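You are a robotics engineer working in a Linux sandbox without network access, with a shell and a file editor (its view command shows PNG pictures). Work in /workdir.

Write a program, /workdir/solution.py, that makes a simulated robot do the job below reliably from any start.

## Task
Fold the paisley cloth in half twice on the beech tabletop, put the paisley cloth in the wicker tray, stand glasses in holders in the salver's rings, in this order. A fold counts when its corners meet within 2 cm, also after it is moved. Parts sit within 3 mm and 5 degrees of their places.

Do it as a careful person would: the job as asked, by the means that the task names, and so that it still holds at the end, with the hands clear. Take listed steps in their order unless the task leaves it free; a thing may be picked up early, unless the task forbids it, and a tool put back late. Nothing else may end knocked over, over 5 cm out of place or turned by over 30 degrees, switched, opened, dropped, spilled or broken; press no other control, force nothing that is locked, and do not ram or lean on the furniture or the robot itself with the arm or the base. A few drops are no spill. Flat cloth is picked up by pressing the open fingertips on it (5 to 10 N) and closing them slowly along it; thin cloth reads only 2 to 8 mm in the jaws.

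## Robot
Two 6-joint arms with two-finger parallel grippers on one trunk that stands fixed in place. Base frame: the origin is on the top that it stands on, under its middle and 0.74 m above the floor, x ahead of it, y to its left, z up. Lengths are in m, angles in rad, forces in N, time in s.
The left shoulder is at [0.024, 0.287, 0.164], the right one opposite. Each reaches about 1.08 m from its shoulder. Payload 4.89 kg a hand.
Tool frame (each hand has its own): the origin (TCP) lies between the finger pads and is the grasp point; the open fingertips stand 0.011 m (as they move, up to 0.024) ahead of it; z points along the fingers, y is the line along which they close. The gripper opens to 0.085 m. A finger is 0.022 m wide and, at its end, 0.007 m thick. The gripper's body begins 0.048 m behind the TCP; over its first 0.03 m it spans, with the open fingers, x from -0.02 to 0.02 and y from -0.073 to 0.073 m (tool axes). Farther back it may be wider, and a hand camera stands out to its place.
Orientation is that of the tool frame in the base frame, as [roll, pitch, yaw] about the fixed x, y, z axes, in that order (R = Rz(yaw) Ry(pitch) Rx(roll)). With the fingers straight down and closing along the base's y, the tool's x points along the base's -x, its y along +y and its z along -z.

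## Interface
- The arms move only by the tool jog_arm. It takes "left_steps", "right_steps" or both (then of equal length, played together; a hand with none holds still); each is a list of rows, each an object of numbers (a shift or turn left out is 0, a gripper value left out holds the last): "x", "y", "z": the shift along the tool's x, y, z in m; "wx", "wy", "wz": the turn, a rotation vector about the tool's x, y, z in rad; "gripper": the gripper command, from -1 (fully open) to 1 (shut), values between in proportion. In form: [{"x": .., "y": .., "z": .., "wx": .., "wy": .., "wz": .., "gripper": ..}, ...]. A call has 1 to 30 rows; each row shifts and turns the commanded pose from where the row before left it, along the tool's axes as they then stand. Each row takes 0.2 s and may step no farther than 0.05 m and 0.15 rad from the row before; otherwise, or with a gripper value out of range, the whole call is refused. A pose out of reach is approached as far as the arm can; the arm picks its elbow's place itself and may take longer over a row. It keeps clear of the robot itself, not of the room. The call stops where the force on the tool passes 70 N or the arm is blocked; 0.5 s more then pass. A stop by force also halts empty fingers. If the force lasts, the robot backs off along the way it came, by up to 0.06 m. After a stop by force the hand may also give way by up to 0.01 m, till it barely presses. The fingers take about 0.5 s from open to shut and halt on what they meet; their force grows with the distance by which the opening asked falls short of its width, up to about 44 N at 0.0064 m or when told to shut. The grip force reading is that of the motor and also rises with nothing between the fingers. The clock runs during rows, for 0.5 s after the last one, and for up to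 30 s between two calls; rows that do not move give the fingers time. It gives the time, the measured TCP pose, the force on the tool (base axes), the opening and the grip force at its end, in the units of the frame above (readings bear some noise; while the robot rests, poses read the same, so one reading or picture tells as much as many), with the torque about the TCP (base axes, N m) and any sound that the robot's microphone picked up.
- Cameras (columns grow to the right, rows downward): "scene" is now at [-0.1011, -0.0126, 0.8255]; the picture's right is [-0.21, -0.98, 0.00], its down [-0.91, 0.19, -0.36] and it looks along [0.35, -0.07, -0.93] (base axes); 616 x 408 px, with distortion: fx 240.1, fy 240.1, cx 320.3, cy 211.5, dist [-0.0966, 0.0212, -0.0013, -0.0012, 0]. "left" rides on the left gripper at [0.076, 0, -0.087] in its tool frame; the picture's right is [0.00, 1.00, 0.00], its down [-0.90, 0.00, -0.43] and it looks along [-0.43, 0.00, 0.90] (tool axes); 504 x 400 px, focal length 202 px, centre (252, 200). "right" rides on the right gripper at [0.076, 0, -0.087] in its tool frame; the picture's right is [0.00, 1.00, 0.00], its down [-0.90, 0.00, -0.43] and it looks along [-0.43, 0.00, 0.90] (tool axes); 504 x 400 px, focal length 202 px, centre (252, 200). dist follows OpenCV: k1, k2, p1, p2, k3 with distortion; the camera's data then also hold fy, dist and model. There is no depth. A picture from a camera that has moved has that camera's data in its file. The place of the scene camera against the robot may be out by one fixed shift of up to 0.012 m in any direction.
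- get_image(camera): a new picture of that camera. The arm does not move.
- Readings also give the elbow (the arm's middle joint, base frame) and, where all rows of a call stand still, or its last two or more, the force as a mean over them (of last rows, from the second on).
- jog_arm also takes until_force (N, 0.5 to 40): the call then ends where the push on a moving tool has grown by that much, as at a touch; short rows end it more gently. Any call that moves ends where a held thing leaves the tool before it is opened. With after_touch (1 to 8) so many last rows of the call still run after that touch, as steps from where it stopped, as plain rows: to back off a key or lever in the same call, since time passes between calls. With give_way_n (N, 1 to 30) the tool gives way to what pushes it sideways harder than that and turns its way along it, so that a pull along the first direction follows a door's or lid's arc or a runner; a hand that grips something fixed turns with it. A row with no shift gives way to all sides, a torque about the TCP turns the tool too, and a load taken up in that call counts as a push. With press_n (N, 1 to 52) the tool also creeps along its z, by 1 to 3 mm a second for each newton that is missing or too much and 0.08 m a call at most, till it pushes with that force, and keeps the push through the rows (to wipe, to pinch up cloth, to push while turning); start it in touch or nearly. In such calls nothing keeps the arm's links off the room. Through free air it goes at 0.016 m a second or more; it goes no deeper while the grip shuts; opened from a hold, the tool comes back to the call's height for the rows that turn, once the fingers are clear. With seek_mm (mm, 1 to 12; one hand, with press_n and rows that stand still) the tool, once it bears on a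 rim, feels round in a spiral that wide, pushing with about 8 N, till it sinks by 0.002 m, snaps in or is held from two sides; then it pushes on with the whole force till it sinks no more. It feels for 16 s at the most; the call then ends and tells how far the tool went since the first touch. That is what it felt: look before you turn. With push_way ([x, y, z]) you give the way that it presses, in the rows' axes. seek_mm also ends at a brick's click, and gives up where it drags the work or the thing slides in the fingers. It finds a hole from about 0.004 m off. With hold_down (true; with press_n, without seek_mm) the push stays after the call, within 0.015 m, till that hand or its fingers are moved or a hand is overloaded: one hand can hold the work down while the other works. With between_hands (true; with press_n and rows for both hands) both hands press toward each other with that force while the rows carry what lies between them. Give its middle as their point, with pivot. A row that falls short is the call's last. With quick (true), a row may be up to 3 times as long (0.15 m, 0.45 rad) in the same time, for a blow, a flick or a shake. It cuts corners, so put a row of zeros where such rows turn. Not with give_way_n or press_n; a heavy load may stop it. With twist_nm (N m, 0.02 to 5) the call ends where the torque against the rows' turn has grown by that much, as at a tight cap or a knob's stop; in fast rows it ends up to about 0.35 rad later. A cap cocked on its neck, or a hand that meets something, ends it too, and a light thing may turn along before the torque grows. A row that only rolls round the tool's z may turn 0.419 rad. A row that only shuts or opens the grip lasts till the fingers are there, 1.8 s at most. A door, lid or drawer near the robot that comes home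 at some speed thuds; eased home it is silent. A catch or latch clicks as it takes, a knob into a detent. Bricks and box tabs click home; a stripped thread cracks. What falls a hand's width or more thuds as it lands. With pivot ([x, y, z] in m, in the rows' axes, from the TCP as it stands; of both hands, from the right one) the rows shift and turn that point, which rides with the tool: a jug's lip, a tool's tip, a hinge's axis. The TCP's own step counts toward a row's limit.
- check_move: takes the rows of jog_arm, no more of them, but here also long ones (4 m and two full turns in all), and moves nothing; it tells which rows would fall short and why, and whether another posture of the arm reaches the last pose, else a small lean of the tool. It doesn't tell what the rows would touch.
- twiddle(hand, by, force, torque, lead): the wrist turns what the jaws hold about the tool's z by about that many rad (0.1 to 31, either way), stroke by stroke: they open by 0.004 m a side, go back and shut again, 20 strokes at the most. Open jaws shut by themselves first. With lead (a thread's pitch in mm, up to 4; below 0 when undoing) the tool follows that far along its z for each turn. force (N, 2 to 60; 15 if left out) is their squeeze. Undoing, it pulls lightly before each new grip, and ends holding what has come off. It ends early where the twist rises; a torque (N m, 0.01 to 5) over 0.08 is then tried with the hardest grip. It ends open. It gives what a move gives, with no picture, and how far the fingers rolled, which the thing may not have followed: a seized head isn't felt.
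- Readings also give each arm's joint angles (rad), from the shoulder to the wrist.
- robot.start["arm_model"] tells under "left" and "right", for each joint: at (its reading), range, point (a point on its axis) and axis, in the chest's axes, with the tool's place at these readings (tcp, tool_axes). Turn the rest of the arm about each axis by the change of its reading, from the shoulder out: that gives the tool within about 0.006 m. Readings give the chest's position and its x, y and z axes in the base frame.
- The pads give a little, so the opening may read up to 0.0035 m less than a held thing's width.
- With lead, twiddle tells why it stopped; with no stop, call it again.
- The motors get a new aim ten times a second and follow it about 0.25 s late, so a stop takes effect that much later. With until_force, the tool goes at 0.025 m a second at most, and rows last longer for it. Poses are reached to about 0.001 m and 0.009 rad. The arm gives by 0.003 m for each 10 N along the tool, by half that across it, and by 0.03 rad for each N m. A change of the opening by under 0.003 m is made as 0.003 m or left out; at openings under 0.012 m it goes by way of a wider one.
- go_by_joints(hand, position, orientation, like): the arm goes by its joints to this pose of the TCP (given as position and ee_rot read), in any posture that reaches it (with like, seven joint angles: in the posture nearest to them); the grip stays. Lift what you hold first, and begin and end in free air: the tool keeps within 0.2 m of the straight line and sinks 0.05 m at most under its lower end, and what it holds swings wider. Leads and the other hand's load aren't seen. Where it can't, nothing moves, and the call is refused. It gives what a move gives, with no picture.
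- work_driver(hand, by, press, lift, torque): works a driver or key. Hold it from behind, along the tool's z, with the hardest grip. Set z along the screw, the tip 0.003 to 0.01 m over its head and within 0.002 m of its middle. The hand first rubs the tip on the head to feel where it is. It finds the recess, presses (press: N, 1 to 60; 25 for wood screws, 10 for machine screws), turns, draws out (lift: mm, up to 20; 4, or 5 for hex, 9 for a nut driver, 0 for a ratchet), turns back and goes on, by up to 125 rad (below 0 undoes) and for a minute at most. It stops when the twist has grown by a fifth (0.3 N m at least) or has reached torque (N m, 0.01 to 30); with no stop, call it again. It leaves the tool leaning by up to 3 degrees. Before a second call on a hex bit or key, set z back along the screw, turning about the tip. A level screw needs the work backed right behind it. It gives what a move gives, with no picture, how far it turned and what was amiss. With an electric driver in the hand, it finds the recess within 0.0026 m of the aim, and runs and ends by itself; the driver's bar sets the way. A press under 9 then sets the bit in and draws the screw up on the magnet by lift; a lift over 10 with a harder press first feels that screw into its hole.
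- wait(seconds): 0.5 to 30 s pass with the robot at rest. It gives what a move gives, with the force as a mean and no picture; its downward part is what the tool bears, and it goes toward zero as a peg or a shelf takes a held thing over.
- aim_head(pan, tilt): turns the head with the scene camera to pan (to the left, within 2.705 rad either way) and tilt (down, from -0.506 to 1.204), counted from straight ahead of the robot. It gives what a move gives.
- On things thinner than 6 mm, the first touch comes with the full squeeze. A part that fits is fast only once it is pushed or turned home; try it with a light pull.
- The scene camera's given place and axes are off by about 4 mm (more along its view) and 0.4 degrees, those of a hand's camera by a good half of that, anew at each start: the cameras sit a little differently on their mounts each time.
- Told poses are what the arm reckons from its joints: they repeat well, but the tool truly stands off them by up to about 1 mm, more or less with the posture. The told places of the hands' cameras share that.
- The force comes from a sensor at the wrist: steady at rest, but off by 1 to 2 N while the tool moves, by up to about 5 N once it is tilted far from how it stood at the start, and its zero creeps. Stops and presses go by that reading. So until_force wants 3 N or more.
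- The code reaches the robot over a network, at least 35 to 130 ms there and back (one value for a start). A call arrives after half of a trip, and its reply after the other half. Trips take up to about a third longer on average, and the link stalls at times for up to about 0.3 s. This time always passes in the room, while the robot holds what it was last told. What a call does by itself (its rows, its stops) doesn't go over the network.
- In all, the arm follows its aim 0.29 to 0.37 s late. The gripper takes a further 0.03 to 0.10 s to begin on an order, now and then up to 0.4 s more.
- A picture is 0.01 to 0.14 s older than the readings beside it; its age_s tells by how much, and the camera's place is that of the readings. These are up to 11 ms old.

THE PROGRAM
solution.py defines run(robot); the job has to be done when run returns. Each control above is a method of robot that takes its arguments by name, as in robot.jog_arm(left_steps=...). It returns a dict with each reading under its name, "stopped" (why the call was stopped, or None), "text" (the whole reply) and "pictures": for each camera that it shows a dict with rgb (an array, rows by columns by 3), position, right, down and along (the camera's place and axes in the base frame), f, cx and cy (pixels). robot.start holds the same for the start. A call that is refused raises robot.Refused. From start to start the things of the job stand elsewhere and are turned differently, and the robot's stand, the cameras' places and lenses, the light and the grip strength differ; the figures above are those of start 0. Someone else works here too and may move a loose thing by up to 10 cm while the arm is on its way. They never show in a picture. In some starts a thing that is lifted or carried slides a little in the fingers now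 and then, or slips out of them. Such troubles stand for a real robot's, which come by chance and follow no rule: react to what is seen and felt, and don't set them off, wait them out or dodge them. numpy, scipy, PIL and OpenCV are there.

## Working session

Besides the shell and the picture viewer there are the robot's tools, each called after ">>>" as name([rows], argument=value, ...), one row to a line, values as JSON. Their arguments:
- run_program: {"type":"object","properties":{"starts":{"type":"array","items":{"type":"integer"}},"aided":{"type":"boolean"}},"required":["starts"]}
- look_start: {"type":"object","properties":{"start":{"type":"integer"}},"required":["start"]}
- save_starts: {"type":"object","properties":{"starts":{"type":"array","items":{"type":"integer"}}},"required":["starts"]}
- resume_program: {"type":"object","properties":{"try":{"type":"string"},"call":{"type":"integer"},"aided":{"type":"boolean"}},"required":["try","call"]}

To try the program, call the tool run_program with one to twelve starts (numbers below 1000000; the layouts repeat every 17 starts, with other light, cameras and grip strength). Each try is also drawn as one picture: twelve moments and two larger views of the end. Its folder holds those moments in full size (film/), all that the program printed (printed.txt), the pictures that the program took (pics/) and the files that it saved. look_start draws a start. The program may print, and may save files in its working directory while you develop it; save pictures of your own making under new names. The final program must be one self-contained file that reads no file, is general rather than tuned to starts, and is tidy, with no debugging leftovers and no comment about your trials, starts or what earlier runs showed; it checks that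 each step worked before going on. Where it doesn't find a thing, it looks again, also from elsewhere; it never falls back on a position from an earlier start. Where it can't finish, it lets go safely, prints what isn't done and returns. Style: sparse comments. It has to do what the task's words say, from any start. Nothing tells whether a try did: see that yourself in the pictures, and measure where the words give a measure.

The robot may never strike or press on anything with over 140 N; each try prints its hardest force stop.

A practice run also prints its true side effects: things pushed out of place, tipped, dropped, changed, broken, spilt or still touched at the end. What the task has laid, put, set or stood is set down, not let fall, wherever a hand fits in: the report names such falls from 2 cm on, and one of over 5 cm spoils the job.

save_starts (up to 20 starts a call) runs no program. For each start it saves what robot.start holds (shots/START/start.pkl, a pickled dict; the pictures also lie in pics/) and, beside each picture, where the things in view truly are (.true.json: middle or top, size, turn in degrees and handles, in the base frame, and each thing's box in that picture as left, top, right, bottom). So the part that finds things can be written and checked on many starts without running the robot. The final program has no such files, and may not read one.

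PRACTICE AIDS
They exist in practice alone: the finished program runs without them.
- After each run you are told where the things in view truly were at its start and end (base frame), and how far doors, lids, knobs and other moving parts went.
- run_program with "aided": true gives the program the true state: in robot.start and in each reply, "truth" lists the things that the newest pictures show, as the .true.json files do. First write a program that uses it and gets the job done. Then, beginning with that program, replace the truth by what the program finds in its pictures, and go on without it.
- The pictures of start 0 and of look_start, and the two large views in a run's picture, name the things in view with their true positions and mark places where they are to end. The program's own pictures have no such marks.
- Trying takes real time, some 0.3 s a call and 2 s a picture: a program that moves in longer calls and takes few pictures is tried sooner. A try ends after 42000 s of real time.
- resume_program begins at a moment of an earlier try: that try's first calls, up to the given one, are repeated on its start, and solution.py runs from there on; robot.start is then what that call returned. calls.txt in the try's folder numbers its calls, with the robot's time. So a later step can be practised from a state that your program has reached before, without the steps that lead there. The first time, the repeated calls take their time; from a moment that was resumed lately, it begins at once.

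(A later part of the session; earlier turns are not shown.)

```bash
cd /workdir; wc -l dev/p*.py; cat dev/p0_head.py; cat dev/build.sh
```

```text
  124 dev/p0_head.py
  478 dev/p1_see.py
  216 dev/p2_rig.py
  412 dev/p3_cloth.py
  407 dev/p4_glass.py
   30 dev/p5_run.py
 1667 total
"""Fold the cloth twice, lay it in the tray, then stand the glasses in holders in the salver's rings."""
import re
from contextlib import suppress
from dataclasses import dataclass, replace
from functools import cached_property

import cv2
import numpy as np
from scipy.spatial.transform import Rotation

X, Y, Z = np.eye(3)
SIDE = {'left': 1, 'right': -1}

CLOTH = (0.30, 0.40)
BORDER = 0.038
CREAM = np.array([1.06, 1, 0.89])
TRAY = (0.222, 0.272, 0.035)
RINGS, RING_PITCH = 3, 0.075
RING_FLOOR, RING_WALL = 0.004, 0.007
HOLDER_FLOOR = 0.008
RIM = 0.0226
HEIGHT = {'holder': 0.042, 'glass': 0.078}
PROFILE = {'holder': [0.0222] * 6, 'glass': [0.0227, 0.0211, 0.0197, 0.0189, 0.0188, 0.0188]}
HANDLE = np.array([(26, -3), (30, -2), (34, -1), (38, -2), (42, -3), (45, -7), (46, -12), (45, -17), (42, -22),
                   (38, -26), (33, -28)]) / 1000

MOST_ROWS = 30
WIDE_OPEN = 0.085
CAMERA = np.array([0.076, 0, -0.087])
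WRIST_OFFSET, WRIST_LENGTH, LEAST_RADIUS = 0.134, 0.266, 0.275
BASE_RADIUS, POST_RADIUS = 0.076, 0.05
TRAVEL_HEIGHT = 0.15
WORK_MIDDLE = np.array([0.4, 0, 0])
PARK_BEARING = {'left': np.radians(130), 'right': np.radians(-143)}

CLOTH_HELD = 0.0013
PRESS, DRAG_PRESS, PIN_PRESS = 7, 5, 4
PINCH_OPEN, PINCH_DEPTH, PINCH_SIDE = 0.046, 0.015, 0.02
PLEAT = 0.037
FOLD_SHIFT, FOLD_LEAD = 0.0095, 0.008
PINCH_TILT, CLAMP_TILT = np.radians([-5, 70])
LAY_DOWN = [(0.085, 0.245, 50, 30), (0.085, 0.19, 50, 30), (0.05, 0.14, 45, 30), (-0.003, 0.085, 38, 30),
            (-0.043, 0.048, 32, 25), (-0.07, 0.02, 28, 15)]
WITHDRAW = [(-0.09, 0.026, 28, 15), (-0.105, 0.07, 28, 18), (-0.1, 0.16, 28, 30)]
STEADIER = (0, 0, 10, 4)
FOLD_GOOD, FOLD_BAD = 0.011, 0.028
GRASP_OPEN = 0.064
CUP_SEEN, CUP_SURE = 0.5, 0.72
LEAN_GAIN = {'holder': 1.19, 'glass': 1.3}
ASKEW = {'holder': 0.0045, 'glass': 0.008}


class Trouble(Exception):
    """A step did not work."""


# ---------------------------------------------------------------- geometry

def unit(v):
    v = np.asarray(v, float)
    return v / np.maximum(np.linalg.norm(v, axis=-1, keepdims=True), 1e-12)


def flat(p):
    return np.asarray(p, float) * [1, 1, 0]


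def apart(p, q):
    return np.linalg.norm(flat(np.subtract(p, q)), axis=-1)


def heading(v):
    return np.arctan2(v[1], v[0])


def wrap(angle):
    return (angle + np.pi) % (2 * np.pi) - np.pi


def toward(angle):
    return np.stack([np.cos(angle), np.sin(angle), np.zeros_like(angle)], -1)


def turn(axis, angle):
    return Rotation.from_rotvec(unit(axis) * angle).as_matrix()


def swing(a, b):
    """The shortest rotation that takes direction a to direction b."""
    return Rotation.align_vectors([b], [a])[0].as_matrix()


def down(yaw, lean=0.0):
    """Fingers down with the camera toward yaw; the wrist leans that way by lean."""
    x = toward(yaw)
    return np.column_stack([x, np.cross(x, Z), -Z]) @ turn(Y, -lean)


def grid(*ranges):
    return np.stack(np.meshgrid(*ranges, indexing='ij'), -1).reshape(-1, len(ranges))


def span(middle, reach, step):
    return middle + np.arange(-reach, reach + step / 2, step)


def ground(middle, reach, step, z=0.0):
    """A square of points at one height, laid out as a plan with x along its rows."""
    x, y = np.meshgrid(span(middle[0], reach, step), span(middle[1], reach, step))
    return np.dstack([x, y, np.full_like(x, z)])


def extreme(points, direction):
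    along = points @ unit(direction)
    return points[along > along.max() - 0.0015].mean(0)


def chain(points):
    return np.stack([points[..., :-1, :], points[..., 1:, :]], -2)


def circle(radius, count):
    return radius * toward(np.linspace(0, 2 * np.pi, count + 1))

#!/bin/bash
# build.sh [final | extra files]
cd /workdir; cat dev/p0_head.py dev/p1_see.py dev/p2_rig.py dev/p3_cloth.py dev/p4_glass.py dev/p5_run.py > dev/full.py
if [ "$1" = final ]; then cp dev/full.py solution.py; else cat dev/full.py "$@" dev/wrap.py > solution.py; fi
python3 -c "import solution" && python3 -m pyflakes dev/full.py 2>/dev/null; wc -l solution.py
```

```bash
cd /workdir; cat dev/p3_cloth.py
```

```text
# ---------------------------------------------------------------- the cloth

@dataclass
class Table:
    """The table's edge on the right hand's side: u runs along it away from the robot, v into the table."""
    u: np.ndarray
    v: np.ndarray
    edge: float

    def point(self, along, overhang):
        return along * self.u + (self.edge - overhang) * self.v


@dataclass
class Strip:
    """The cloth after one fold, by hand: its top corners, those below them and the border's widths."""
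    tops: dict
    bottoms: dict
    rims: dict


@dataclass
class Bite:
    """How an end is clamped: its overhang, and the jaws' distance from its far corner and their slant."""
    overhang: float
    inset: float
    slant: float


STRIP_END, PACKET_END = Bite(0.022, 0.047, 0), Bite(0.026, 0.094, np.radians(15))


def level_axes(pose, ahead, turns=4):
    """Of the axes of a level thing, the one nearest to ahead, and the one to its left."""
    u = extreme(toward(pose[3] + np.arange(turns) * 2 * np.pi / turns), ahead)
    return u, np.cross(Z, u)


def find_table(rig, cloth):
    u, v = level_axes(cloth, cloth[:3], 2)
    for reach in (0.0, 0.06, -0.06):
        start = cloth[:3] - CLOTH[1] / 2 * v + reach * u
        views = [rig.look_down('right', start + inside * v, 0.24, heading(v)) for inside in (0.04, -0.03)]
        point, outward, contrast = table_edge(views, start, -v)
        if contrast > 0.2:
            return Table(np.cross(Z, outward), -outward, -point @ outward)
    raise Trouble("the table's edge was not found")


def top_corner(field, u, outward, rim):
    """The corner of the top layer."""
    return extreme(field, u + outward) + rim @ [u, outward]


def outer_corner(border, u, outward):
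    """The corner of the smallest box round all layers."""
    near = border[apart(border, extreme(border, u + outward)) < 0.075]
    return (near @ u).max() * u + (near @ outward).max() * outward


def skew(border, u, outward):
    """How much the outward side of the cloth gains along u."""
    stations = (border @ u).max() - np.arange(0.02, 0.14, 0.01)
    slices = [border[abs(border @ u - station) < 0.006] for station in stations]
    side = np.array([extreme(points, outward) for points in slices if len(points)])
    return np.arctan(np.polyfit(side @ u, side @ outward, 1)[0]) if len(side) > 5 else 0.0


def see_cloth(rig, hand, spot, yaw):
    """The cloth's border and top field round a spot, from another side if the first view does not show them."""
    for swerve, height in ((0, 0.23), (0.6, 0.27), (-0.6, 0.19)):
        with suppress(Trouble):
            return cloth_print(rig.look_down(hand, spot, height, yaw + swerve, 0.03), spot, 0.17)
    raise Trouble('the cloth is not where it was')


def bear(rig, hands, force, rows):
    """Creeps down until every hand is felt to press."""
    for _ in range(5):
        rig.follow({hand: [rig.pose(hand)] * rows for hand in hands}, press_n=force)
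        if min(rig.state[f'{hand}_force'][2] for hand in hands) > 0.65 * force:
            return


def press(rig, grips):
    """Sets open fingertips on the cloth; gives the height at which each hand's came to rest."""
    poses = {hand: Pose(spot + 0.014 * Z - fingertip(opening) * axes[:, 2], axes, opening)
             for hand, (spot, axes, opening) in grips.items()}
    rig.travel({hand: pose.moved(0.05 * Z, pose.opening) for hand, pose in poses.items()})
    rig.follow({hand: [pose] for hand, pose in poses.items()})
    bear(rig, poses, PRESS, 8)
    return {hand: rig.pose(hand).tcp[2] - fingertip(pose.opening) for hand, pose in poses.items()}


def lift(rig, hands, by=0.07):
    rig.follow({hand: [rig.pose(hand).moved(by * Z)] for hand in hands})


def holds_cloth(rig, hand):
    return rig.shut[hand] and CLOTH_HELD < rig.opening(hand) < 0.014


def pinch(rig, hands):
    """Closes pressed fingers slowly; those that catch nothing open and rise."""
    rig.grip(hands, [*np.linspace(PINCH_OPEN - 0.005, 0, 9), 0], press_n=PRESS)
    missed = [hand for hand in hands if not holds_cloth(rig, hand)]
    if missed:
        rig.follow({hand: [rig.pose(hand).moved(0.005 * Z, 0.02), rig.pose(hand).moved(0.05 * Z)] for hand in missed})
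    return missed


def drag(rig, grips, pivot, goal, angle):
    """Slides and turns the cloth under pressed fingertips, so that pivot comes to goal."""
    press(rig, grips)
    ways = {}
    for hand, (spot, axes, _) in grips.items():
        start = rig.pose(hand).tcp + pivot - spot
        ways[hand] = [Pose(start + slid * (goal - pivot) + spin @ (spot - pivot), spin @ axes)
                      for slid, spin in ((0.3, turn(Z, angle / 2)), (0.7, turn(Z, angle)), (1, turn(Z, angle)))]
    rig.follow(ways, step=0.015, press_n=DRAG_PRESS)
    lift(rig, grips)


def arc(start, end, axes, spin, parts):
    """Poses that carry a gripped edge over a fold while the hand turns by a rotation vector."""
    crown = 0.41 * apart(start, end) * Z
    return [by_tip(start + (end - start) * s + crown * np.sin(np.pi * s), Rotation.from_rotvec(spin * s).as_matrix() @ axes)
            for s in parts]


def elbow_room(rig, hand, spot):
    """The lean, as a rotation vector, that keeps the wrist from coming too near the arm's base."""
    out = flat(spot) - rig.base[hand]
    return np.cross(Z, unit(out)) * max(LEAST_RADIUS - np.linalg.norm(out), 0) / WRIST_LENGTH


def near_corners(cloth):
    u, v = level_axes(cloth, cloth[:3], 2)
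    return {hand: cloth[:3] - CLOTH[0] / 2 * u + side * CLOTH[1] / 2 * v for hand, side in SIDE.items()}


def pinch_near_corners(rig, cloth):
    """Pinches up both near corners; gives the cloth's axes and the widths of its border at each."""
    u, v = level_axes(cloth, cloth[:3], 2)
    corners, free, rims = near_corners(cloth), list(SIDE), {}
    for _ in range(8):
        axes = {hand: turn(v, -0.04) @ down(heading(SIDE[hand] * v)) for hand in free}
        rig.travel({hand: Pose(corners[hand] - SIDE[hand] * 0.04 * v + 0.15 * Z, axes[hand], PINCH_OPEN) for hand in free})
        grips, strayed = {}, 0
        for hand in free:
            outward = SIDE[hand] * v
            try:
                border, field = cloth_print(rig.look(hand), corners[hand], 0.16)
            except Trouble:
                border, field = see_cloth(rig, hand, corners[hand] + 0.03 * u, heading(outward))
            corner = extreme(border, outward - u)
            strayed, corners[hand] = max(strayed, apart(corner, corners[hand])), corner
            edge = extreme(border[abs((corner - border) @ outward - PINCH_SIDE) < 0.011], -u)
            grips[hand] = (corner + ((edge - corner) @ u + PINCH_DEPTH) * u - PINCH_SIDE * outward, axes[hand], PINCH_OPEN)
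            rims[hand] = np.clip((corner - extreme(field, outward - u)) @ np.c_[-u, outward], BORDER - 0.01, BORDER + 0.01)
        if strayed > 0.025:
            v = unit(corners['left'] - corners['right'])
            u = np.cross(v, Z)
        elif max(press(rig, grips).values()) > 0.004 and len(free) == 2:
            lift(rig, free)
            drag(rig, {hand: (spot + 0.2 * u - SIDE[hand] * 0.03 * v, down(heading(SIDE[hand] * v)), 0.07)
                       for hand, (spot, _, _) in grips.items()}, cloth[:3], cloth[:3] + 0.028 * u, 0)
            corners = {hand: corner + 0.028 * u for hand, corner in corners.items()}
        else:
            free = pinch(rig, free)
        if not free:
            return u, v, rims
    raise Trouble('the corners of the cloth could not be pinched up')


def mirrored(points, near, far):
    """Where points come to lie in the fold that best takes the near corners to the far ones."""
    sweep = far['left'] + far['right'] - near['left'] - near['right']
    line = far['left'] + near['left'] - far['right'] - near['right']
    ahead = unit(CLOTH[0] * sweep + CLOTH[1] * np.cross(line, Z))
    crease = np.mean([*near.values(), *far.values()], 0)
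    return {hand: point + 2 * (crease - point) @ ahead * ahead for hand, point in points.items()}


def unroll(rig, ahead):
    """The rear finger pins the cloth while the other opens, so that the pinched pleat falls flat."""
    poses = {hand: rig.pose(hand) for hand in SIDE}
    rig.follow({hand: [by_finger(pose.tip, pose.axes, opening, ahead) for opening in np.linspace(0.006, 0.048, 8)]
                for hand, pose in poses.items()}, press_n=PIN_PRESS)
    lift(rig, SIDE)


def shifted(points, before, after):
    """Points that have gone along with a pair of corners."""
    spin = turn(Z, heading(after['left'] - after['right']) - heading(before['left'] - before['right']))
    return {hand: sum(after.values()) / 2 + spin @ (point - sum(before.values()) / 2) for hand, point in points.items()}


def first_fold(rig, cloth):
    """Lays the near edge on the far edge, and lifts it again if the lower layer has shifted in the landing."""
    u, v, rims = pinch_near_corners(rig, cloth)
    held = {hand: rig.pose(hand) for hand in SIDE}
    tips = {hand: flat(pose.tip) for hand, pose in held.items()}
    near = {hand: tips[hand] - PLEAT * u + side * PINCH_SIDE * v for hand, side in SIDE.items()}
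    far = {hand: corner + CLOTH[0] * u for hand, corner in near.items()}

    def carry(parts):
        ends = {hand: end + FOLD_SHIFT * v + 0.012 * Z for hand, end in mirrored(tips, near, far).items()}
        rig.follow({hand: arc(tips[hand] + 0.002 * Z, end, held[hand].axes, PINCH_TILT * v + elbow_room(rig, hand, end), parts / 16)
                    for hand, end in ends.items()})

    def far_corners():
        return {hand: border_corner(rig.look(hand), far[hand], u + side * v) for hand, side in SIDE.items()}
    carry(np.r_[1:11, 10])
    far = far_corners()
    for landings_left in (2, 1, 0):
        carry(np.r_[11:17, 16])
        lift(rig, SIDE, -0.005)
        bear(rig, SIDE, PIN_PRESS, 4)
        aimed, far = far, far_corners()
        if not landings_left or max(apart(aimed[hand], far[hand]) for hand in SIDE) < FOLD_GOOD:
            break
        lift(rig, SIDE, 0.025)
        carry(np.r_[13, 12, 11, 10, 10])
        far = far_corners()
        tips, near = shifted(tips, aimed, far), shifted(near, aimed, far)
    unroll(rig, u)
    fields = {hand: see_cloth(rig, hand, far[hand] - 0.03 * (u + side * v), heading(side * v))[1] for hand, side in SIDE.items()}
    tops = {hand: top_corner(fields[hand], u, side * v, rims[hand]) for hand, side in SIDE.items()}
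    if max(apart(tops[hand], far[hand]) for hand in SIDE) > FOLD_BAD:
        raise Trouble('the corners of the first fold do not meet')
    return Strip(tops, far, rims)


def clamp_axes(along, tilt, slant=0.0):
    """Jaws astride an edge that runs along; a slant swings the wrist toward the robot without twisting the cloth."""
    return turn(along, tilt) @ down(heading(-along), slant)


def under_edge(table, along, bite, opening):
    """The hand from beyond the table, its jaws astride the top and the lower fingertip near the table's side."""
    tip = table.point(along, 0.005 + 0.012 * bite.slant) + (0.002 - 0.48 * opening) * Z
    return by_finger(tip, clamp_axes(table.u, CLAMP_TILT, bite.slant), opening, Z)


def clamp_way(rig, table, along, bite):
    pose = under_edge(table, along, bite, 0.07)
    return rig.route('right', pose.moved(0.08 * Z - 0.1 * table.v, 0.07)) + [pose.moved(-0.08 * table.v), pose]


def clamp_place(rig, table, farthest, bite):
    """Where the cloth's far corner should overhang for the right hand to get at it."""
    for along in farthest - np.arange(0, 0.2, 0.015):
        if rig.reaches({'right': clamp_way(rig, table, along - bite.inset + 0.02, bite)}):
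            return table.point(along, bite.overhang)
    raise Trouble("the right hand cannot work at the table's edge")


def clamp(rig, table, along, bite):
    """Takes all layers by their faces where they stand over the table's edge; the arm leads the faster fingers."""
    rig.move('right', *clamp_way(rig, table, along, bite))
    stages = [under_edge(table, along, bite, opening) for opening in (0.052, 0.035, 0.018)]
    shut = by_tip(table.point(along, 0.012 * bite.slant) + 0.003 * Z, stages[0].axes, 0)
    rig.move('right', *(pose for stage in (*stages, shut) for pose in (stage.moved(0), stage.moved(0), stage)), shut, shut)
    if holds_cloth(rig, 'right'):
        return shut.moved(0)
    rig.move('right', shut.moved(0, 0.05), shut.moved(0), shut.moved(-0.08 * table.v))
    return None


def clamp_overhang(rig, table, corner, bite):
    """Sees that the right far corner overhangs as it should and clamps near it; gives the hand's pose and the top field."""
    u, v = table.u, table.v
    for slack in (0.004, 0.005, 0.007, 0.007, 0.01, 0.01):
        border, field = see_cloth(rig, 'right', corner - 0.04 * u, heading(-u))
        corner, askew = outer_corner(border, u, -v), skew(border, u, -v)
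        goal = clamp_place(rig, table, corner @ u, bite)
        if apart(corner, goal) > slack or abs(askew) > 0.16:
            grip = (corner - 0.075 * u + 0.08 * v, down(heading(-v)), 0.06)
            drag(rig, {'right': grip}, corner, goal, askew - np.clip(askew, -0.06, 0.06))
            corner = goal
        elif pose := clamp(rig, table, corner @ u - bite.inset, bite):
            return pose, field
    raise Trouble("the cloth could not be clamped at the table's edge")


def second_fold(rig, table, strip):
    """Slides the strip's right end over the edge, clamps it and lays it on the left end; gives the packet's open corner."""
    u, v = table.u, table.v
    length = unit(strip.tops['left'] - strip.tops['right'])
    across, angle = np.cross(length, Z), wrap(heading(v) - heading(length))
    gaps = {hand: turn(Z, angle) @ (strip.tops[hand] - strip.bottoms[hand]) for hand in SIDE}
    corner = outer_corner(np.array([strip.tops['right'], strip.bottoms['right']]), across, -length)
    goal = clamp_place(rig, table, corner @ u - 0.05, STRIP_END)
    drag(rig, {hand: (strip.tops[hand] - 0.075 * across - side * 0.085 * length, down(heading(side * length)), 0.07)
               for hand, side in SIDE.items()}, corner, goal, angle)
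    rig.park('left')
    pose, field = clamp_overhang(rig, table, goal, STRIP_END)
    corner = top_corner(field, u, -v, strip.rims['right']) - gaps['right'] / 2
    reach, target = flat(pose.tip) - corner, corner + CLOTH[1] * v

    def carry(parts):
        end = target + reach @ u * u + (FOLD_LEAD - reach @ v) * v + 0.017 * Z
        rig.move('right', *arc(pose.tip, end, pose.axes, -(CLAMP_TILT + np.radians(28)) * u, parts / 18))
    carry(np.r_[1:13, 12])
    with suppress(Trouble):
        field = cloth_print(rig.look('right'), target - 0.025 * (u + v), 0.07)[1]
        seen = top_corner(field, u, v, strip.rims['left']) - gaps['left'] / 2
        if apart(seen, target) < 0.035:
            target = seen
    carry(np.r_[13:19])
    pose = rig.pose('right')
    rig.move('right', pose.moved(0, 0.016), pose.moved(0.035 * v + 0.005 * Z), pose.moved(0.05 * v + 0.05 * Z),
             by_tip(pose.tip + 0.02 * v + 0.1 * Z, clamp_axes(u, 0)), step=0.02)
    border, field = see_cloth(rig, 'right', target - 0.04 * u, heading(-u))
    corner = outer_corner(border, u, v)
    if apart(top_corner(field, u, v, strip.rims['right']), corner) > FOLD_BAD:
        raise Trouble('the corners of the second fold do not meet')
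    return corner


def tray_way(rig, tray, along, points):
    """Poses for fingertip places (ahead, height, tilt, slant) over the tray, leaning toward the arm's base where they must."""
    a, b = level_axes(tray, along)
    way = []
    for ahead, height, *angles in points:
        tip = tray[:3] + (CLOTH[0] / 4 - PACKET_END.inset) * a + ahead * b + height * Z
        out = unit(flat(tip) - rig.base['right'])
        for lean in np.arange(0, 0.6, 0.08):
            pose = by_tip(tip, turn(np.cross(out, Z), lean) @ clamp_axes(a, *np.radians(angles)))
            if rig.reaches({'right': way + [pose.moved(0.012 * out)]}):
                break
        way.append(pose)
    return way


def clamp_packet(rig, table, corner):
    """Turns the packet's open end over the edge and clamps it there."""
    u, v = table.u, table.v
    half = np.array(CLOTH) / 4
    middle = corner - half @ [u, v]
    goal = table.point(middle @ u - 0.02, PACKET_END.overhang - 0.012 - half[1])
    drag(rig, {'right': (middle, down(heading(-v)), 0.05)}, middle, goal, -np.pi)
    clamp_overhang(rig, table, goal + half @ [u, -v], PACKET_END)


def watch_tray(rig, table, tray):
    """Sets the left hand to look at the tray from the side; gives that view and the tray's pose."""
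    for _ in range(3):
        view = rig.look_down('left', tray[:3] + 0.24 * table.v - 0.05 * table.u, 0.38, heading(-table.u), 0.06)
        seen = THE_TRAY.near([view], tray)
        if seen is not None:
            return view, seen
        tray = locate(rig, 'left', THE_TRAY, tray)
    return rig.look_down('left', tray[:3] + 0.3 * table.v, 0.38, heading(-table.u)), tray


def corner_droops(rig):
    """Whether the border shows beside the right hand's jaws, where the lowest corner hangs if it has flopped over."""
    pose, view = rig.pose('right'), rig.look('right')
    patch = pose.tcp + grid([0.04], span(-0.025, 0.01, 0.001), span(0.01, 0.02, 0.001)) @ pose.axes.T
    return view.at(view.dyed, patch[None]).mean() > 0.06


def hang_over_tray(rig, table, tray):
    """Brings the hanging packet over the tray, anew if that is moved meanwhile; gives the tray's pose."""
    u, v, tip = table.u, table.v, rig.pose('right').tip
    view, tray = watch_tray(rig, table, tray)
    raised, hanging = (by_tip(tip + rise * Z + inward * v, clamp_axes(u, np.radians(tilt), PACKET_END.slant))
                       for rise, inward, tilt in ((0.06, 0, 58), (0.24, 0.08, 50)))
    rig.move('right', raised, hanging, step=0.03)
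    for tries_left in (2, 1, 0):
        above, = tray_way(rig, tray, u, LAY_DOWN[:1])
        rig.move('right', above, above, step=0.03)
        if not tries_left or tray_stayed(view, rig.look('left'), tray):
            return tray
        rig.move('right', hanging, step=0.03)
        view, tray = watch_tray(rig, table, tray)


def lay_in_tray(rig, table, tray):
    """Trails the packet into the tray, a second time if a corner would be tucked under; gives the tray's pose."""
    tray = hang_over_tray(rig, table, tray)
    if not holds_cloth(rig, 'right'):
        raise Trouble('the cloth slipped from the fingers')
    *descent, low = tray_way(rig, tray, table.u, LAY_DOWN)
    rig.move('right', *descent[1:], low, step=0.02)
    if corner_droops(rig):
        steadier = tray_way(rig, tray, table.u, np.add(LAY_DOWN[:-1], STEADIER))
        rig.move('right', *descent[::-1], *steadier, low, step=0.02)
    rig.move('right', rig.pose('right').moved(0, 0.022), *tray_way(rig, tray, table.u, WITHDRAW), step=0.02)
    rig.park('right')
    return tray


def check_tray(rig, table, tray):
    """The packet lies inside the tray and its corners are still together."""
    a, b = level_axes(tray, table.u)
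    border, field = see_cloth(rig, 'left', tray[:3] - 0.03 * (a + b), heading(-a))
    if (abs((border - tray[:3]) @ np.c_[a, b]) > np.array(TRAY[:2]) / 2 + 0.015).any():
        raise Trouble('the cloth does not lie inside the tray')
    if apart(top_corner(field, -a, -b, np.full(2, BORDER)), extreme(border, -a - b)) > FOLD_BAD:
        raise Trouble("the cloth's corners have come apart in the tray")


def fold_and_stow(rig, cloth, tray):
    rig.calibrate('right', cloth[:3])
    table = find_table(rig, cloth)
    clamp_packet(rig, table, second_fold(rig, table, first_fold(rig, cloth)))
    check_tray(rig, table, lay_in_tray(rig, table, tray))
```

```bash
cd /workdir; cat dev/p1_see.py
```

```text
# ---------------------------------------------------------------- pictures

class View:
    """A picture in which points of the room can be looked up."""

    def __init__(self, picture, shift=(0, 0, 0), hand=None, balance=1):
        self.picture = picture
        self.axes = np.array([picture[k] for k in ('right', 'down', 'along')], float)
        self.origin = np.array(picture['position']) + np.asarray(shift) @ self.axes
        self.rgb = np.asarray(picture['rgb'] * balance, np.float32)
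        self.clear = self.past_fingers(*hand) if hand else np.ones(self.rgb.shape[:2], np.float32)

    def past_fingers(self, tcp, axes, opening):
        p = self.picture
        row, col = np.indices(self.rgb.shape[:2]) + 0.5
        rays = np.dstack([(col - p['cx']) / p['f'], (row - p['cy']) / p['f'], np.ones_like(col)]) @ self.axes @ axes
        eye = (np.array(p['position']) - tcp) @ axes
        hidden = np.zeros(col.shape, bool)
        for face in (0.013, 0.0, -0.013):
            hit = eye + rays * ((face - eye[0]) / np.minimum(rays[..., :1], -1e-6))
            off, depth = abs(hit[..., 1]) - opening / 2, hit[..., 2]
            finger = (off > -0.003 - 0.6 * np.maximum(-0.025 - depth, 0)) & (off < 0.018 + 1.3 * np.maximum(-0.015 - depth, 0))
            hidden |= finger & (depth < fingertip(opening) + 0.004) | (depth < -0.042)
        return np.float32(~hidden)

    def pixels(self, points):
        p = self.picture
        q = (points - self.origin) @ self.axes.T
        depth = np.maximum(q[..., 2], 1e-3)
        x, y = np.clip(q[..., 0] / depth, -2, 2), np.clip(q[..., 1] / depth, -2, 2)
        if 'dist' in p:
            k1, k2, p1, p2, k3 = p['dist']
            r = x * x + y * y
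            g = 1 + r * (k1 + r * (k2 + r * k3))
            x, y = x * g + 2 * p1 * x * y + p2 * (r + 2 * x * x), y * g + p1 * (r + 2 * y * y) + 2 * p2 * x * y
        return np.stack([p['cx'] + p['f'] * x, p['cy'] + p.get('fy', p['f']) * y], -1).astype(np.float32) - 0.5

    def at(self, image, points):
        return cv2.remap(image, self.pixels(points), None, cv2.INTER_LINEAR)

    @cached_property
    def edges(self):
        return np.dstack([edge_field(self.rgb) * self.clear[..., None], self.clear])

    @cached_property
    def grey(self):
        return cv2.GaussianBlur(np.log(self.rgb + 25).mean(2), None, 1.0)

    @cached_property
    def ruby(self):
        r, g, b = cv2.split(cv2.GaussianBlur(np.log(self.rgb + 8), None, 1.0))
        return np.clip((r + b - 2 * g - 0.05) / 0.15, 0, 1) * np.clip((r - b) / 0.1, 0, 1) * self.clear

    @cached_property
    def sheen(self):
        """Channels in which silver and gold stand out."""
        r, g, b = cv2.split(cv2.GaussianBlur(np.log(self.rgb + 20), None, 0.6))
        return {'holder': b, 'glass': 1.5 * (g - b)}

    @cached_property
    def dyed(self):
        """The blue and the red of the cloth's border."""
        r, g, b = cv2.split(cv2.GaussianBlur(np.log(self.rgb + 8), None, 0.5))
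        return np.clip(np.maximum((b - g - 0.09) / 0.24, (r - g - 0.45) / 0.4), 0, 1) * self.clear

    def across(self, image, strokes):
        """An image's values on each stroke and just to either side of it."""
        ends = self.pixels(strokes)
        middle, run = ends.mean(-2), unit(ends[..., 1, :] - ends[..., 0, :])
        reach = np.maximum(1.8, 0.0025 * self.picture['f'] / np.linalg.norm(strokes[:, :1, 0] - self.origin, axis=-1))
        side = np.float32(run[..., ::-1] * [1, -1] * reach[..., None])
        return [cv2.remap(image, middle + k * side, None, cv2.INTER_LINEAR) for k in (0, 1, -1)]

    def agreement(self, strokes):
        """How well an edge runs along each stroke, and whether that stroke is in sight."""
        ends = self.pixels(strokes)
        dx, dy = np.moveaxis(ends[..., 1, :] - ends[..., 0, :], -1, 0)
        cos, sin, seen = np.moveaxis(cv2.remap(self.edges, ends.mean(-2), None, cv2.INTER_LINEAR), -1, 0)
        return (cos * (dx * dx - dy * dy) + 2 * sin * dx * dy) / (dx * dx + dy * dy + 1e-9), seen


def edge_field(rgb):
    """Edge direction as a doubled angle, fading out with contrast."""
    smooth = cv2.GaussianBlur(np.log(rgb + 25), None, 0.7)
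    gx, gy = (cv2.Sobel(smooth, -1, *order, scale=1 / 8) for order in ((1, 0), (0, 1)))
    tensor = np.dstack([(gy * gy - gx * gx).mean(2), -2 * (gx * gy).mean(2), (gx * gx + gy * gy).mean(2)])
    tensor = cv2.GaussianBlur(tensor, None, 0.8)
    strength = tensor[..., 2:] + 1e-9
    return tensor[..., :2] / (strength + 0.04 * np.sqrt(strength))


def fingertip(opening):
    return np.interp(opening, [0, 0.02, 0.04, 0.06, 0.085], [0.0245, 0.0242, 0.0228, 0.019, 0.011])


def in_parts(score, poses):
    return np.concatenate([score(part) for part in np.array_split(poses, len(poses) // 4000 + 1)])


def match(views, model, poses):
    """How far the views confirm a model's outline, for each pose: 0 is chance, 1 a perfect drawing."""
    total = sight = 0
    for view in views:
        agree, shown = view.agreement(model(poses, view.origin))
        total, sight = total + (agree - 0.15 * shown).mean(1), sight + shown.mean(1)
    return total / np.maximum(sight, 0.75)


def refine(score, pose, spread, rounds=14):
    """Cross-entropy search for the best pose near a guess."""
    noise = np.random.default_rng(0).normal(size=(rounds, 240, len(pose)))
    pose, spread = np.array(pose, float), np.array(spread, float)
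    shape = np.eye(len(pose))
    for step in noise:
        offsets = step @ np.linalg.cholesky(shape).T
        best = offsets[np.argsort(-score(pose + offsets * spread))[:24]]
        pose = pose + best.mean(0) * spread
        shape = 0.3 * shape + 0.7 * best.T @ best / len(best)
    return pose, float(score(pose[None])[0])


def peaks(poses, scores, count, spacing):
    found = []
    for _ in range(count):
        k = np.argmax(scores)
        found.append(poses[k])
        scores = np.where(apart(poses[:, :3], poses[k, :3]) < spacing, -9, scores)
    return found


def rigid(strokes):
    """Model of a thing that stands level; its pose is x, y, z, yaw."""
    def model(poses, eye):
        x = toward(poses[:, 3])
        axes = np.stack([x, np.cross(Z, x), np.broadcast_to(Z, x.shape)], 1)
        placed = strokes.reshape(-1, 3) @ axes + poses[:, None, :3]
        return placed.reshape(len(poses), -1, 2, 3)
    return model


def search(views, outline, middle, reach, count=5):
    """Likely poses of a level thing with this outline, from plans of the table."""
    step = 0.004
    half = int(np.linalg.norm(outline, axis=-1).max() / step) + 1
    plan = ground(middle, reach + half * step, step, outline[..., 2].mean())
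    shown = [cv2.erode(view.at(view.clear, plan), np.ones((5, 5))) for view in views]
    field = sum(edge_field(view.at(view.rgb, plan)) * seen[..., None] for view, seen in zip(views, shown))
    field = field / np.maximum(sum(shown), 1)[..., None]
    yaws, scores = np.radians(np.arange(0, 180, 2)), []
    for yaw in yaws:
        strokes = outline @ turn(Z, yaw).T
        angle = 2 * heading((strokes[:, 1] - strokes[:, 0]).T)
        col, row = np.round(strokes.mean(1)[:, :2] / step).astype(int).T + half
        kernel = np.zeros((2 * half + 1, 2 * half + 1, 2), np.float32)
        np.add.at(kernel, (row, col), toward(angle)[:, :2])
        scores.append(sum(cv2.filter2D(field[..., k], -1, kernel[..., k]) for k in (0, 1))[half:-half, half:-half])
    poses = np.c_[flat(plan[half:-half, half:-half]).reshape(-1, 3), yaws[np.argmax(scores, 0).ravel()]]
    return peaks(poses, np.max(scores, 0).ravel(), count, 0.05)


def oval(a, b, power, count):
    ray = toward(np.linspace(0, 2 * np.pi, count + 1))
    return ray * [a, b, 0] / (abs(ray) ** power).sum(1, keepdims=True) ** (1 / power)


def frame(length, width, z, gap=0.01):
    """Strokes along the sides of a rectangle, short of its corners."""
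    sides = []
    for along, across, half, offset in ((X, Y, length / 2, width / 2), (Y, X, width / 2, length / 2)):
        run = np.linspace(gap - half, half - gap, int(half / 0.005))[:, None] * along + z * Z
        sides += [chain(run + offset * across), chain(run - offset * across)]
    return np.concatenate(sides)


def ring_row(radius, z, count):
    return np.concatenate([chain(circle(radius, count) + [k * RING_PITCH, 0, z]) for k in (-1, 0, 1)])


CLOTH_OUTLINE = np.concatenate([frame(*CLOTH, 0), frame(CLOTH[0] - 2 * BORDER, CLOTH[1] - 2 * BORDER, 0)])
TRAY_OUTLINE = frame(*TRAY, 0.018)
TRAY_RIM = frame(TRAY[0] + 0.004, TRAY[1] + 0.004, TRAY[2], 0.02)
SALVER_EDGE = chain(oval(0.119, 0.0524, 3.0, 36) + 0.008 * Z)
SALVER_OUTLINE = np.concatenate([ring_row(0.027, 0.008, 16), SALVER_EDGE])
RING_MIDDLES, RING_SPOKES, SALVER_RIM = rigid(ring_row(0, 0, 24)), rigid(ring_row(1, 0, 24)), rigid(SALVER_EDGE)


def salver_model(poses, eye):
    """A ring shows the foot of its wall on one side and the top on the other."""
    middle = RING_MIDDLES(poses, eye)
    spoke = RING_SPOKES(poses, eye) - middle
    near = ((eye - middle) * spoke).sum(-1, keepdims=True).mean(-2, keepdims=True) > 0.026
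    outer = middle + 0.0286 * spoke + np.where(near, RING_FLOOR, 0.0113) * Z
    inner = middle + 0.0242 * spoke + np.where(near, 0.008, RING_FLOOR) * Z
    return np.concatenate([outer, inner, SALVER_RIM(poses, eye)], 1)


def laden_salver_model(poses, eye):
    """What shows whatever stands in the rings: their near sides and the rim."""
    middles = poses[:, None, :3] + RING_PITCH * np.c_[[-1, 0, 1]] * toward(poses[:, 3:])
    spokes = toward(heading((eye - middles).T).T[..., None] + np.linspace(-1.4, 1.4, 11))
    arcs = chain(middles[:, :, None] + 0.029 * spokes + RING_FLOOR * Z)
    return np.concatenate([arcs.reshape(len(poses), -1, 2, 3), SALVER_RIM(poses, eye)], 1)


def cloth_score(views, poses):
    return match(views, rigid(CLOTH_OUTLINE), poses)


def salver_score(views, poses):
    return np.maximum(match(views, salver_model, poses), match(views, laden_salver_model, poses) - 0.08)


def tray_score(views, poses):
    """Both edges of the rim, and a rim that is lighter than the wall inside it."""
    rim, wall = (rigid(TRAY_RIM * scale)(poses, None).mean(2) for scale in (1, [0.947, 0.957, 1]))
    lighter = sight = 0
    for view in views:
        shown = view.at(view.clear, rim) * view.at(view.clear, wall)
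        lighter = lighter + (shown * np.tanh((view.at(view.grey, rim) - view.at(view.grey, wall)) / 0.12)).mean(1)
        sight = sight + shown.mean(1)
    edges = np.r_[TRAY_OUTLINE, frame(TRAY[0] + 0.009, TRAY[1] + 0.009, TRAY[2] - 0.002, 0.022)]
    return (match(views, rigid(edges), poses) + lighter / np.maximum(sight, 0.75)) / 2


@dataclass
class Level:
    """A thing that lies level: how it is searched for and scored, and from what height it is best seen."""
    name: str
    outline: np.ndarray
    score: callable
    least: float
    height: float

    def fit(self, views, pose, spread=0.004):
        return refine(lambda poses: self.score(views, poses), pose, [spread, spread, 0, 8 * spread], 10)

    def near(self, views, rough):
        """Its pose within a hand's breadth of a rough one, or None."""
        fits = [self.fit(views, pose) for pose in [rough, *search(views, self.outline, rough, 0.12, 2)]]
        pose, score = max(fits, key=lambda fit: fit[1])
        return pose if score > self.least else None


THE_CLOTH = Level('cloth', CLOTH_OUTLINE, cloth_score, 0.3, 0.34)
THE_TRAY = Level('tray', TRAY_OUTLINE, tray_score, 0.39, 0.36)
THE_SALVER = Level('salver', SALVER_OUTLINE, salver_score, 0.23, 0.28)


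def cup_outline(kind, poses, eye, share):
    """Rim and silhouette of a cup's upper share, posed by the middle of its rim and its axis, and how much wall shows."""
    top, axis = poses[:, None, :3], unit(poses[:, None, 3:6])
    sight = eye - top
    sight = sight - axis * (sight * axis).sum(-1, keepdims=True)
    distance = np.linalg.norm(sight, axis=-1, keepdims=True) + 1e-9
    x = sight / distance
    y = np.cross(axis, x)
    graze = np.arccos(np.minimum(RIM / distance, 1))

    def around(depth, radius, angle):
        return chain(top - depth * axis + radius * (np.cos(angle) * x + np.sin(angle) * y))
    depth = np.linspace(0.004, share * HEIGHT[kind], 6)[:, None]
    radius = np.interp(depth, np.linspace(0.004, HEIGHT[kind], 6), PROFILE[kind])
    wall = [around(depth, radius, graze), around(depth[-1], radius[-1], graze * np.linspace(1, -1, 7)[:, None]),
            around(depth[::-1], radius[::-1], -graze)]
    rim = around(0, radius[0], np.linspace(0, 2 * np.pi, 25)[:, None])
    return rim, np.concatenate(wall, 1), np.clip(distance[:, 0, 0] / RIM - 1.2, 0, 1)


@dataclass
class Cup:
    kind: str
    top: np.ndarray
    axis: np.ndarray
    score: float
    views: list
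    handle: np.ndarray = None

    @property
    def foot(self):
        return self.top - HEIGHT[self.kind] * self.axis

    @property
    def middle(self):
        return (self.top + self.foot) / 2

    @property
    def tilt(self):
        return np.degrees(np.arccos(np.clip(self.axis[2], -1, 1)))


def cup_score(views, kind, poses, share=1.0):
    """Evidence for a cup: a thin shining rim, the edges of its wall, and ruby inside only if it is a glass."""
    total = sight = 0
    body = poses[:, None, :3] - unit(poses[:, None, 3:6]) * np.linspace(0.1, 0.5, 4)[:, None] * share * HEIGHT[kind]
    for view in views:
        rim, wall, sideways = cup_outline(kind, poses, view.origin, share)
        agree, shown = view.agreement(rim)
        here, one, other = view.across(view.sheen[kind], rim)
        rise = np.stack([here - one, here - other])
        score = (0.2 * agree + shown * (rise / (abs(rise) + 0.12)).mean(0)).mean(1)
        score += 0.25 * sideways * (view.agreement(wall)[0].mean(1) - 0.15)
        ruby = view.at(view.ruby, body).mean(1)
        if kind == 'glass':
            _, one, other = view.across(view.ruby, wall)
            score += 0.4 * sideways * (abs((one - other).mean(1)) - 0.2)
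            ruby = view.at(view.clear, body).mean(1) - ruby
        total, sight = total + score - 0.4 * ruby, sight + shown.mean(1)
    return total / np.maximum(sight, 0.75)


def resting_score(views, kind, poses):
    """A cup that is not held has its lowest point near the table."""
    rise = poses[:, 5]
    slant = np.sqrt(np.maximum(1 - rise ** 2, 0))
    lowest = poses[:, 2] - np.maximum(HEIGHT[kind] * rise + PROFILE[kind][-1] * slant, RIM * slant)
    highest = np.select([rise > 0.99, rise > 0.5], [RING_FLOOR + HOLDER_FLOOR, RING_FLOOR], 0.008)
    return cup_score(views, kind, poses) - 30 * np.maximum(np.maximum(-lowest, lowest - highest) - 0.001, 0)


def fit_cup(views, kind, top, axis, rock=0.0):
    sides = np.linalg.svd(axis[None])[2][1:]

    def poses(x):
        return np.c_[x[:, :3], unit(axis + x[:, 3:] @ sides)]
    best, score = refine(lambda x: resting_score(views, kind, poses(x)), np.r_[top, 0, 0], [0.003] * 3 + [rock] * 2)
    return Cup(kind, best[:3], poses(best[None])[0, 3:], score, views)


def fit_any_way(views, kind, top, axis):
    """A cup counts as leaning only where that explains the pictures much better."""
    straight = fit_cup(views, kind, top, axis)
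    rocked = fit_cup(views, kind, straight.top, axis, 0.18)
    return rocked if axis[2] < 0.99 or rocked.score > straight.score * LEAN_GAIN[kind] else straight


def find_cups(views, kind, middle, reach, lying=False, count=7):
    """Candidates for cups of one kind that stand, or lie, within reach of a point."""
    places = ground(middle, reach, 0.004, RIM) if lying else ground(middle, reach, 0.003, HEIGHT[kind] + 0.006)
    if lying and kind == 'glass':
        places = places[np.max([view.at(view.ruby, places) for view in views], 0) > 0.7]
    axes = toward(np.radians(np.arange(0, 360, 12))) if lying else Z[None]
    places, axes = np.broadcast_arrays(places.reshape(-1, 1, 3), axes)
    poses = np.dstack([places + lying * axes * HEIGHT[kind] / 2, axes]).reshape(-1, 6)
    if not len(poses):
        return []
    scores = in_parts(lambda part: cup_score(views, kind, part), poses)
    return [fit_any_way(views, kind, pose[:3], pose[3:]) for pose in peaks(poses, scores, count, 0.02)]


def ring_cups(views, ring):
    """Candidates for what stands in a ring: a holder, or a glass of which the holder hides the lower half."""
    def upper_half(tops):
        return 1.4 * cup_score(views, 'glass', np.c_[tops, np.tile(Z, (len(tops), 1))], 0.52) - 30 * abs(tops[:, 2] - height)
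    height = RING_FLOOR + HOLDER_FLOOR + HEIGHT['glass']
    top, score = refine(upper_half, ring + height * Z, [0.004, 0.004, 0.001])
    return [fit_any_way(views, 'holder', ring + (RING_FLOOR + HEIGHT['holder']) * Z, Z), Cup('glass', top, Z, score, views)]


def distinct(cups):
    kept = []
    for cup in sorted(cups, key=lambda c: -c.score):
        alike = sum(other.kind == cup.kind for other in kept)
        if cup.score > CUP_SEEN and alike < RINGS and all(apart(cup.middle, other.middle) > 0.035 for other in kept):
            kept.append(cup)
    return kept


def handle_line(cup, sides):
    return cup.top + HANDLE[:, :1] * sides[..., None, :] + HANDLE[:, 1:] * cup.axis


def find_handle(cup):
    sides = toward(np.radians(np.arange(0, 360, 3))) @ swing(Z, cup.axis).T
    strokes, score = chain(handle_line(cup, sides)), 0
    for view in cup.views:
        agree, shown = view.agreement(strokes)
        here, one, other = view.across(view.grey, strokes)
        ridge = abs(2 * here - one - other) - abs(one - other)
        score = score + (agree + shown * np.tanh(ridge / 0.2)).mean(1)
    return sides[np.argmax(score)]


def fit_held(view, cup, hand):
    """Where a cup sits between the jaws, in which it may have slid down or rocked."""
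    pads = hand.axes[:, 1]
    fall = unit(pads[2] * pads - Z)

    def poses(x):
        spin = Rotation.from_rotvec(x[:, 3:] * pads)
        return np.c_[hand.tcp + spin.apply(cup.top - hand.tcp) + x[:, :3] @ [fall, np.cross(pads, fall), pads], spin.apply(cup.axis)]

    def score(x):
        return cup_score([view], cup.kind, poses(x)) - abs(x) @ [2, 0, 0, 0.3] - x ** 2 @ [0, 6000, 10000, 0]
    trials = grid(span(0.006, 0.012, 0.0015), span(0, 0.004, 0.002), [0], span(0, 0.6, 0.05))
    best, found = refine(score, trials[np.argmax(score(trials))], [0.001, 0.001, 0.001, 0.04])
    top, axis = np.split(poses(best[None])[0], 2)
    return replace(cup, top=top, axis=axis, score=found)


def gold_shown(view, ring):
    """The share of a ring's gold wall that a view shows."""
    plate, *wall = (view.at(view.sheen['glass'], ring + circle(radius, 24)[None] + 0.009 * Z) for radius in (0.016, 0.024, 0.026, 0.028))
    return (np.max(wall, 0) > np.median(plate) + 0.4).mean()


def camera_shift(views, middle):
    """The camera's offset on its mount that makes several views of a flat pattern agree."""
    plan = ground(middle, 0.1, 0.004, 0.001)
    plan = plan[cv2.erode(np.min([view.at(view.clear, plan) for view in views], 0), np.ones((7, 7))) > 0.99]

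    def score(shifts):
        seen = np.array([view.at(view.grey, plan - (shifts @ view.axes)[:, None]) for view in views])
        return (unit(seen - seen.mean(-1, keepdims=True)).mean(0) ** 2).sum(-1)
    return refine(score, np.zeros(3), [0.003] * 3)


def table_edge(views, start, outward):
    """A point of the strongest straight edge beyond start, its outward normal and its contrast."""
    def score(lines):
        normal = toward(heading(outward) + lines[:, 1:])
        points = start + lines[:, :1, None] * normal + span(0, 0.17, 0.01)[:, None] * np.cross(Z, normal)
        contrast = 0
        for gap in (0.001, 0.003):
            sides, steps = [points + k * normal for k in (-gap, gap)], []
            for view in views:
                inside, outside = (np.log(view.at(view.rgb, side) + 25) for side in sides)
                bare = np.min([view.at(view.clear, side) - view.at(view.dyed, side) for side in sides], 0)
                steps.append((bare * np.tanh(np.linalg.norm(inside - outside, axis=-1))).mean(1))
            contrast = contrast + np.min(steps, 0) / 2
        return contrast
    lines = grid(span(0.1, 0.12, 0.002), span(0, 0.35, 0.0125))
    (offset, angle), contrast = refine(score, lines[np.argmax(score(lines))], [0.001, 0.01], 6)
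    normal = toward(heading(outward) + angle)
    return start + offset * normal, normal, contrast


def tray_stayed(before, after, tray):
    """Whether any corner of the tray still looks the same from the same place."""
    corners = tray[:3] + grid([-1, 1], [-1, 1], [0]) * TRAY / 2 @ turn(Z, tray[3]).T
    likeness = []
    for plan in (ground(corner, 0.018, 0.002, TRAY[2]) for corner in corners):
        one, other = (view.at(view.grey, plan).ravel() for view in (before, after))
        likeness.append(unit(one - one.mean()) @ unit(other - other.mean()) * before.at(before.clear, plan).min())
    return max(likeness) > 0.94


def dyed_plan(view, middle, reach):
    plan = ground(middle, reach, 0.001, 0.003)
    dyed = cv2.morphologyEx(np.uint8(view.at(view.dyed, plan) > 0.5), cv2.MORPH_CLOSE, np.ones((3, 3)))
    return plan, cv2.morphologyEx(dyed, cv2.MORPH_OPEN, np.ones((3, 3)))


def border_corner(view, guess, direction):
    """Follows a corner of the cloth's border that the fingers may partly hide."""
    plan, dyed = dyed_plan(view, guess, 0.04)
    if not dyed.any():
        return guess
    labels = cv2.connectedComponents(dyed)[1]
    nearest = np.argmin(apart(plan, guess - 0.008 * unit(direction)) + (dyed == 0))
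    return flat(extreme(plan[labels == labels.flat[nearest]], direction))


def cloth_print(view, middle, reach):
    """Points of the cloth's starred border, and of the cream field of its top layer."""
    plan, dyed = dyed_plan(view, middle, reach)
    contours, tree = cv2.findContours(dyed, cv2.RETR_CCOMP, cv2.CHAIN_APPROX_NONE)
    stars = [parent for contour, (*_, parent) in zip(contours, tree[0] if contours else [])
             if parent >= 0 and 60 < cv2.contourArea(contour) < 350]
    bands = [contours[k] for k in set(stars) if stars.count(k) > 1]
    if not bands:
        raise Trouble('the cloth is not where it was')
    border = np.concatenate(bands)
    inside = cv2.fillConvexPoly(np.zeros_like(dyed), cv2.convexHull(border), 1) & (1 - dyed)
    inside = cv2.morphologyEx(inside & (view.at(view.clear, plan) > 0.99), cv2.MORPH_OPEN, np.ones((3, 3)))
    _, labels, stats, _ = cv2.connectedComponentsWithStats(inside, connectivity=4)
    field = plan[labels == 1 + np.argmax(stats[1:, cv2.CC_STAT_AREA])]
    return flat(plan[border[:, 0, 1], border[:, 0, 0]]), flat(field)
```

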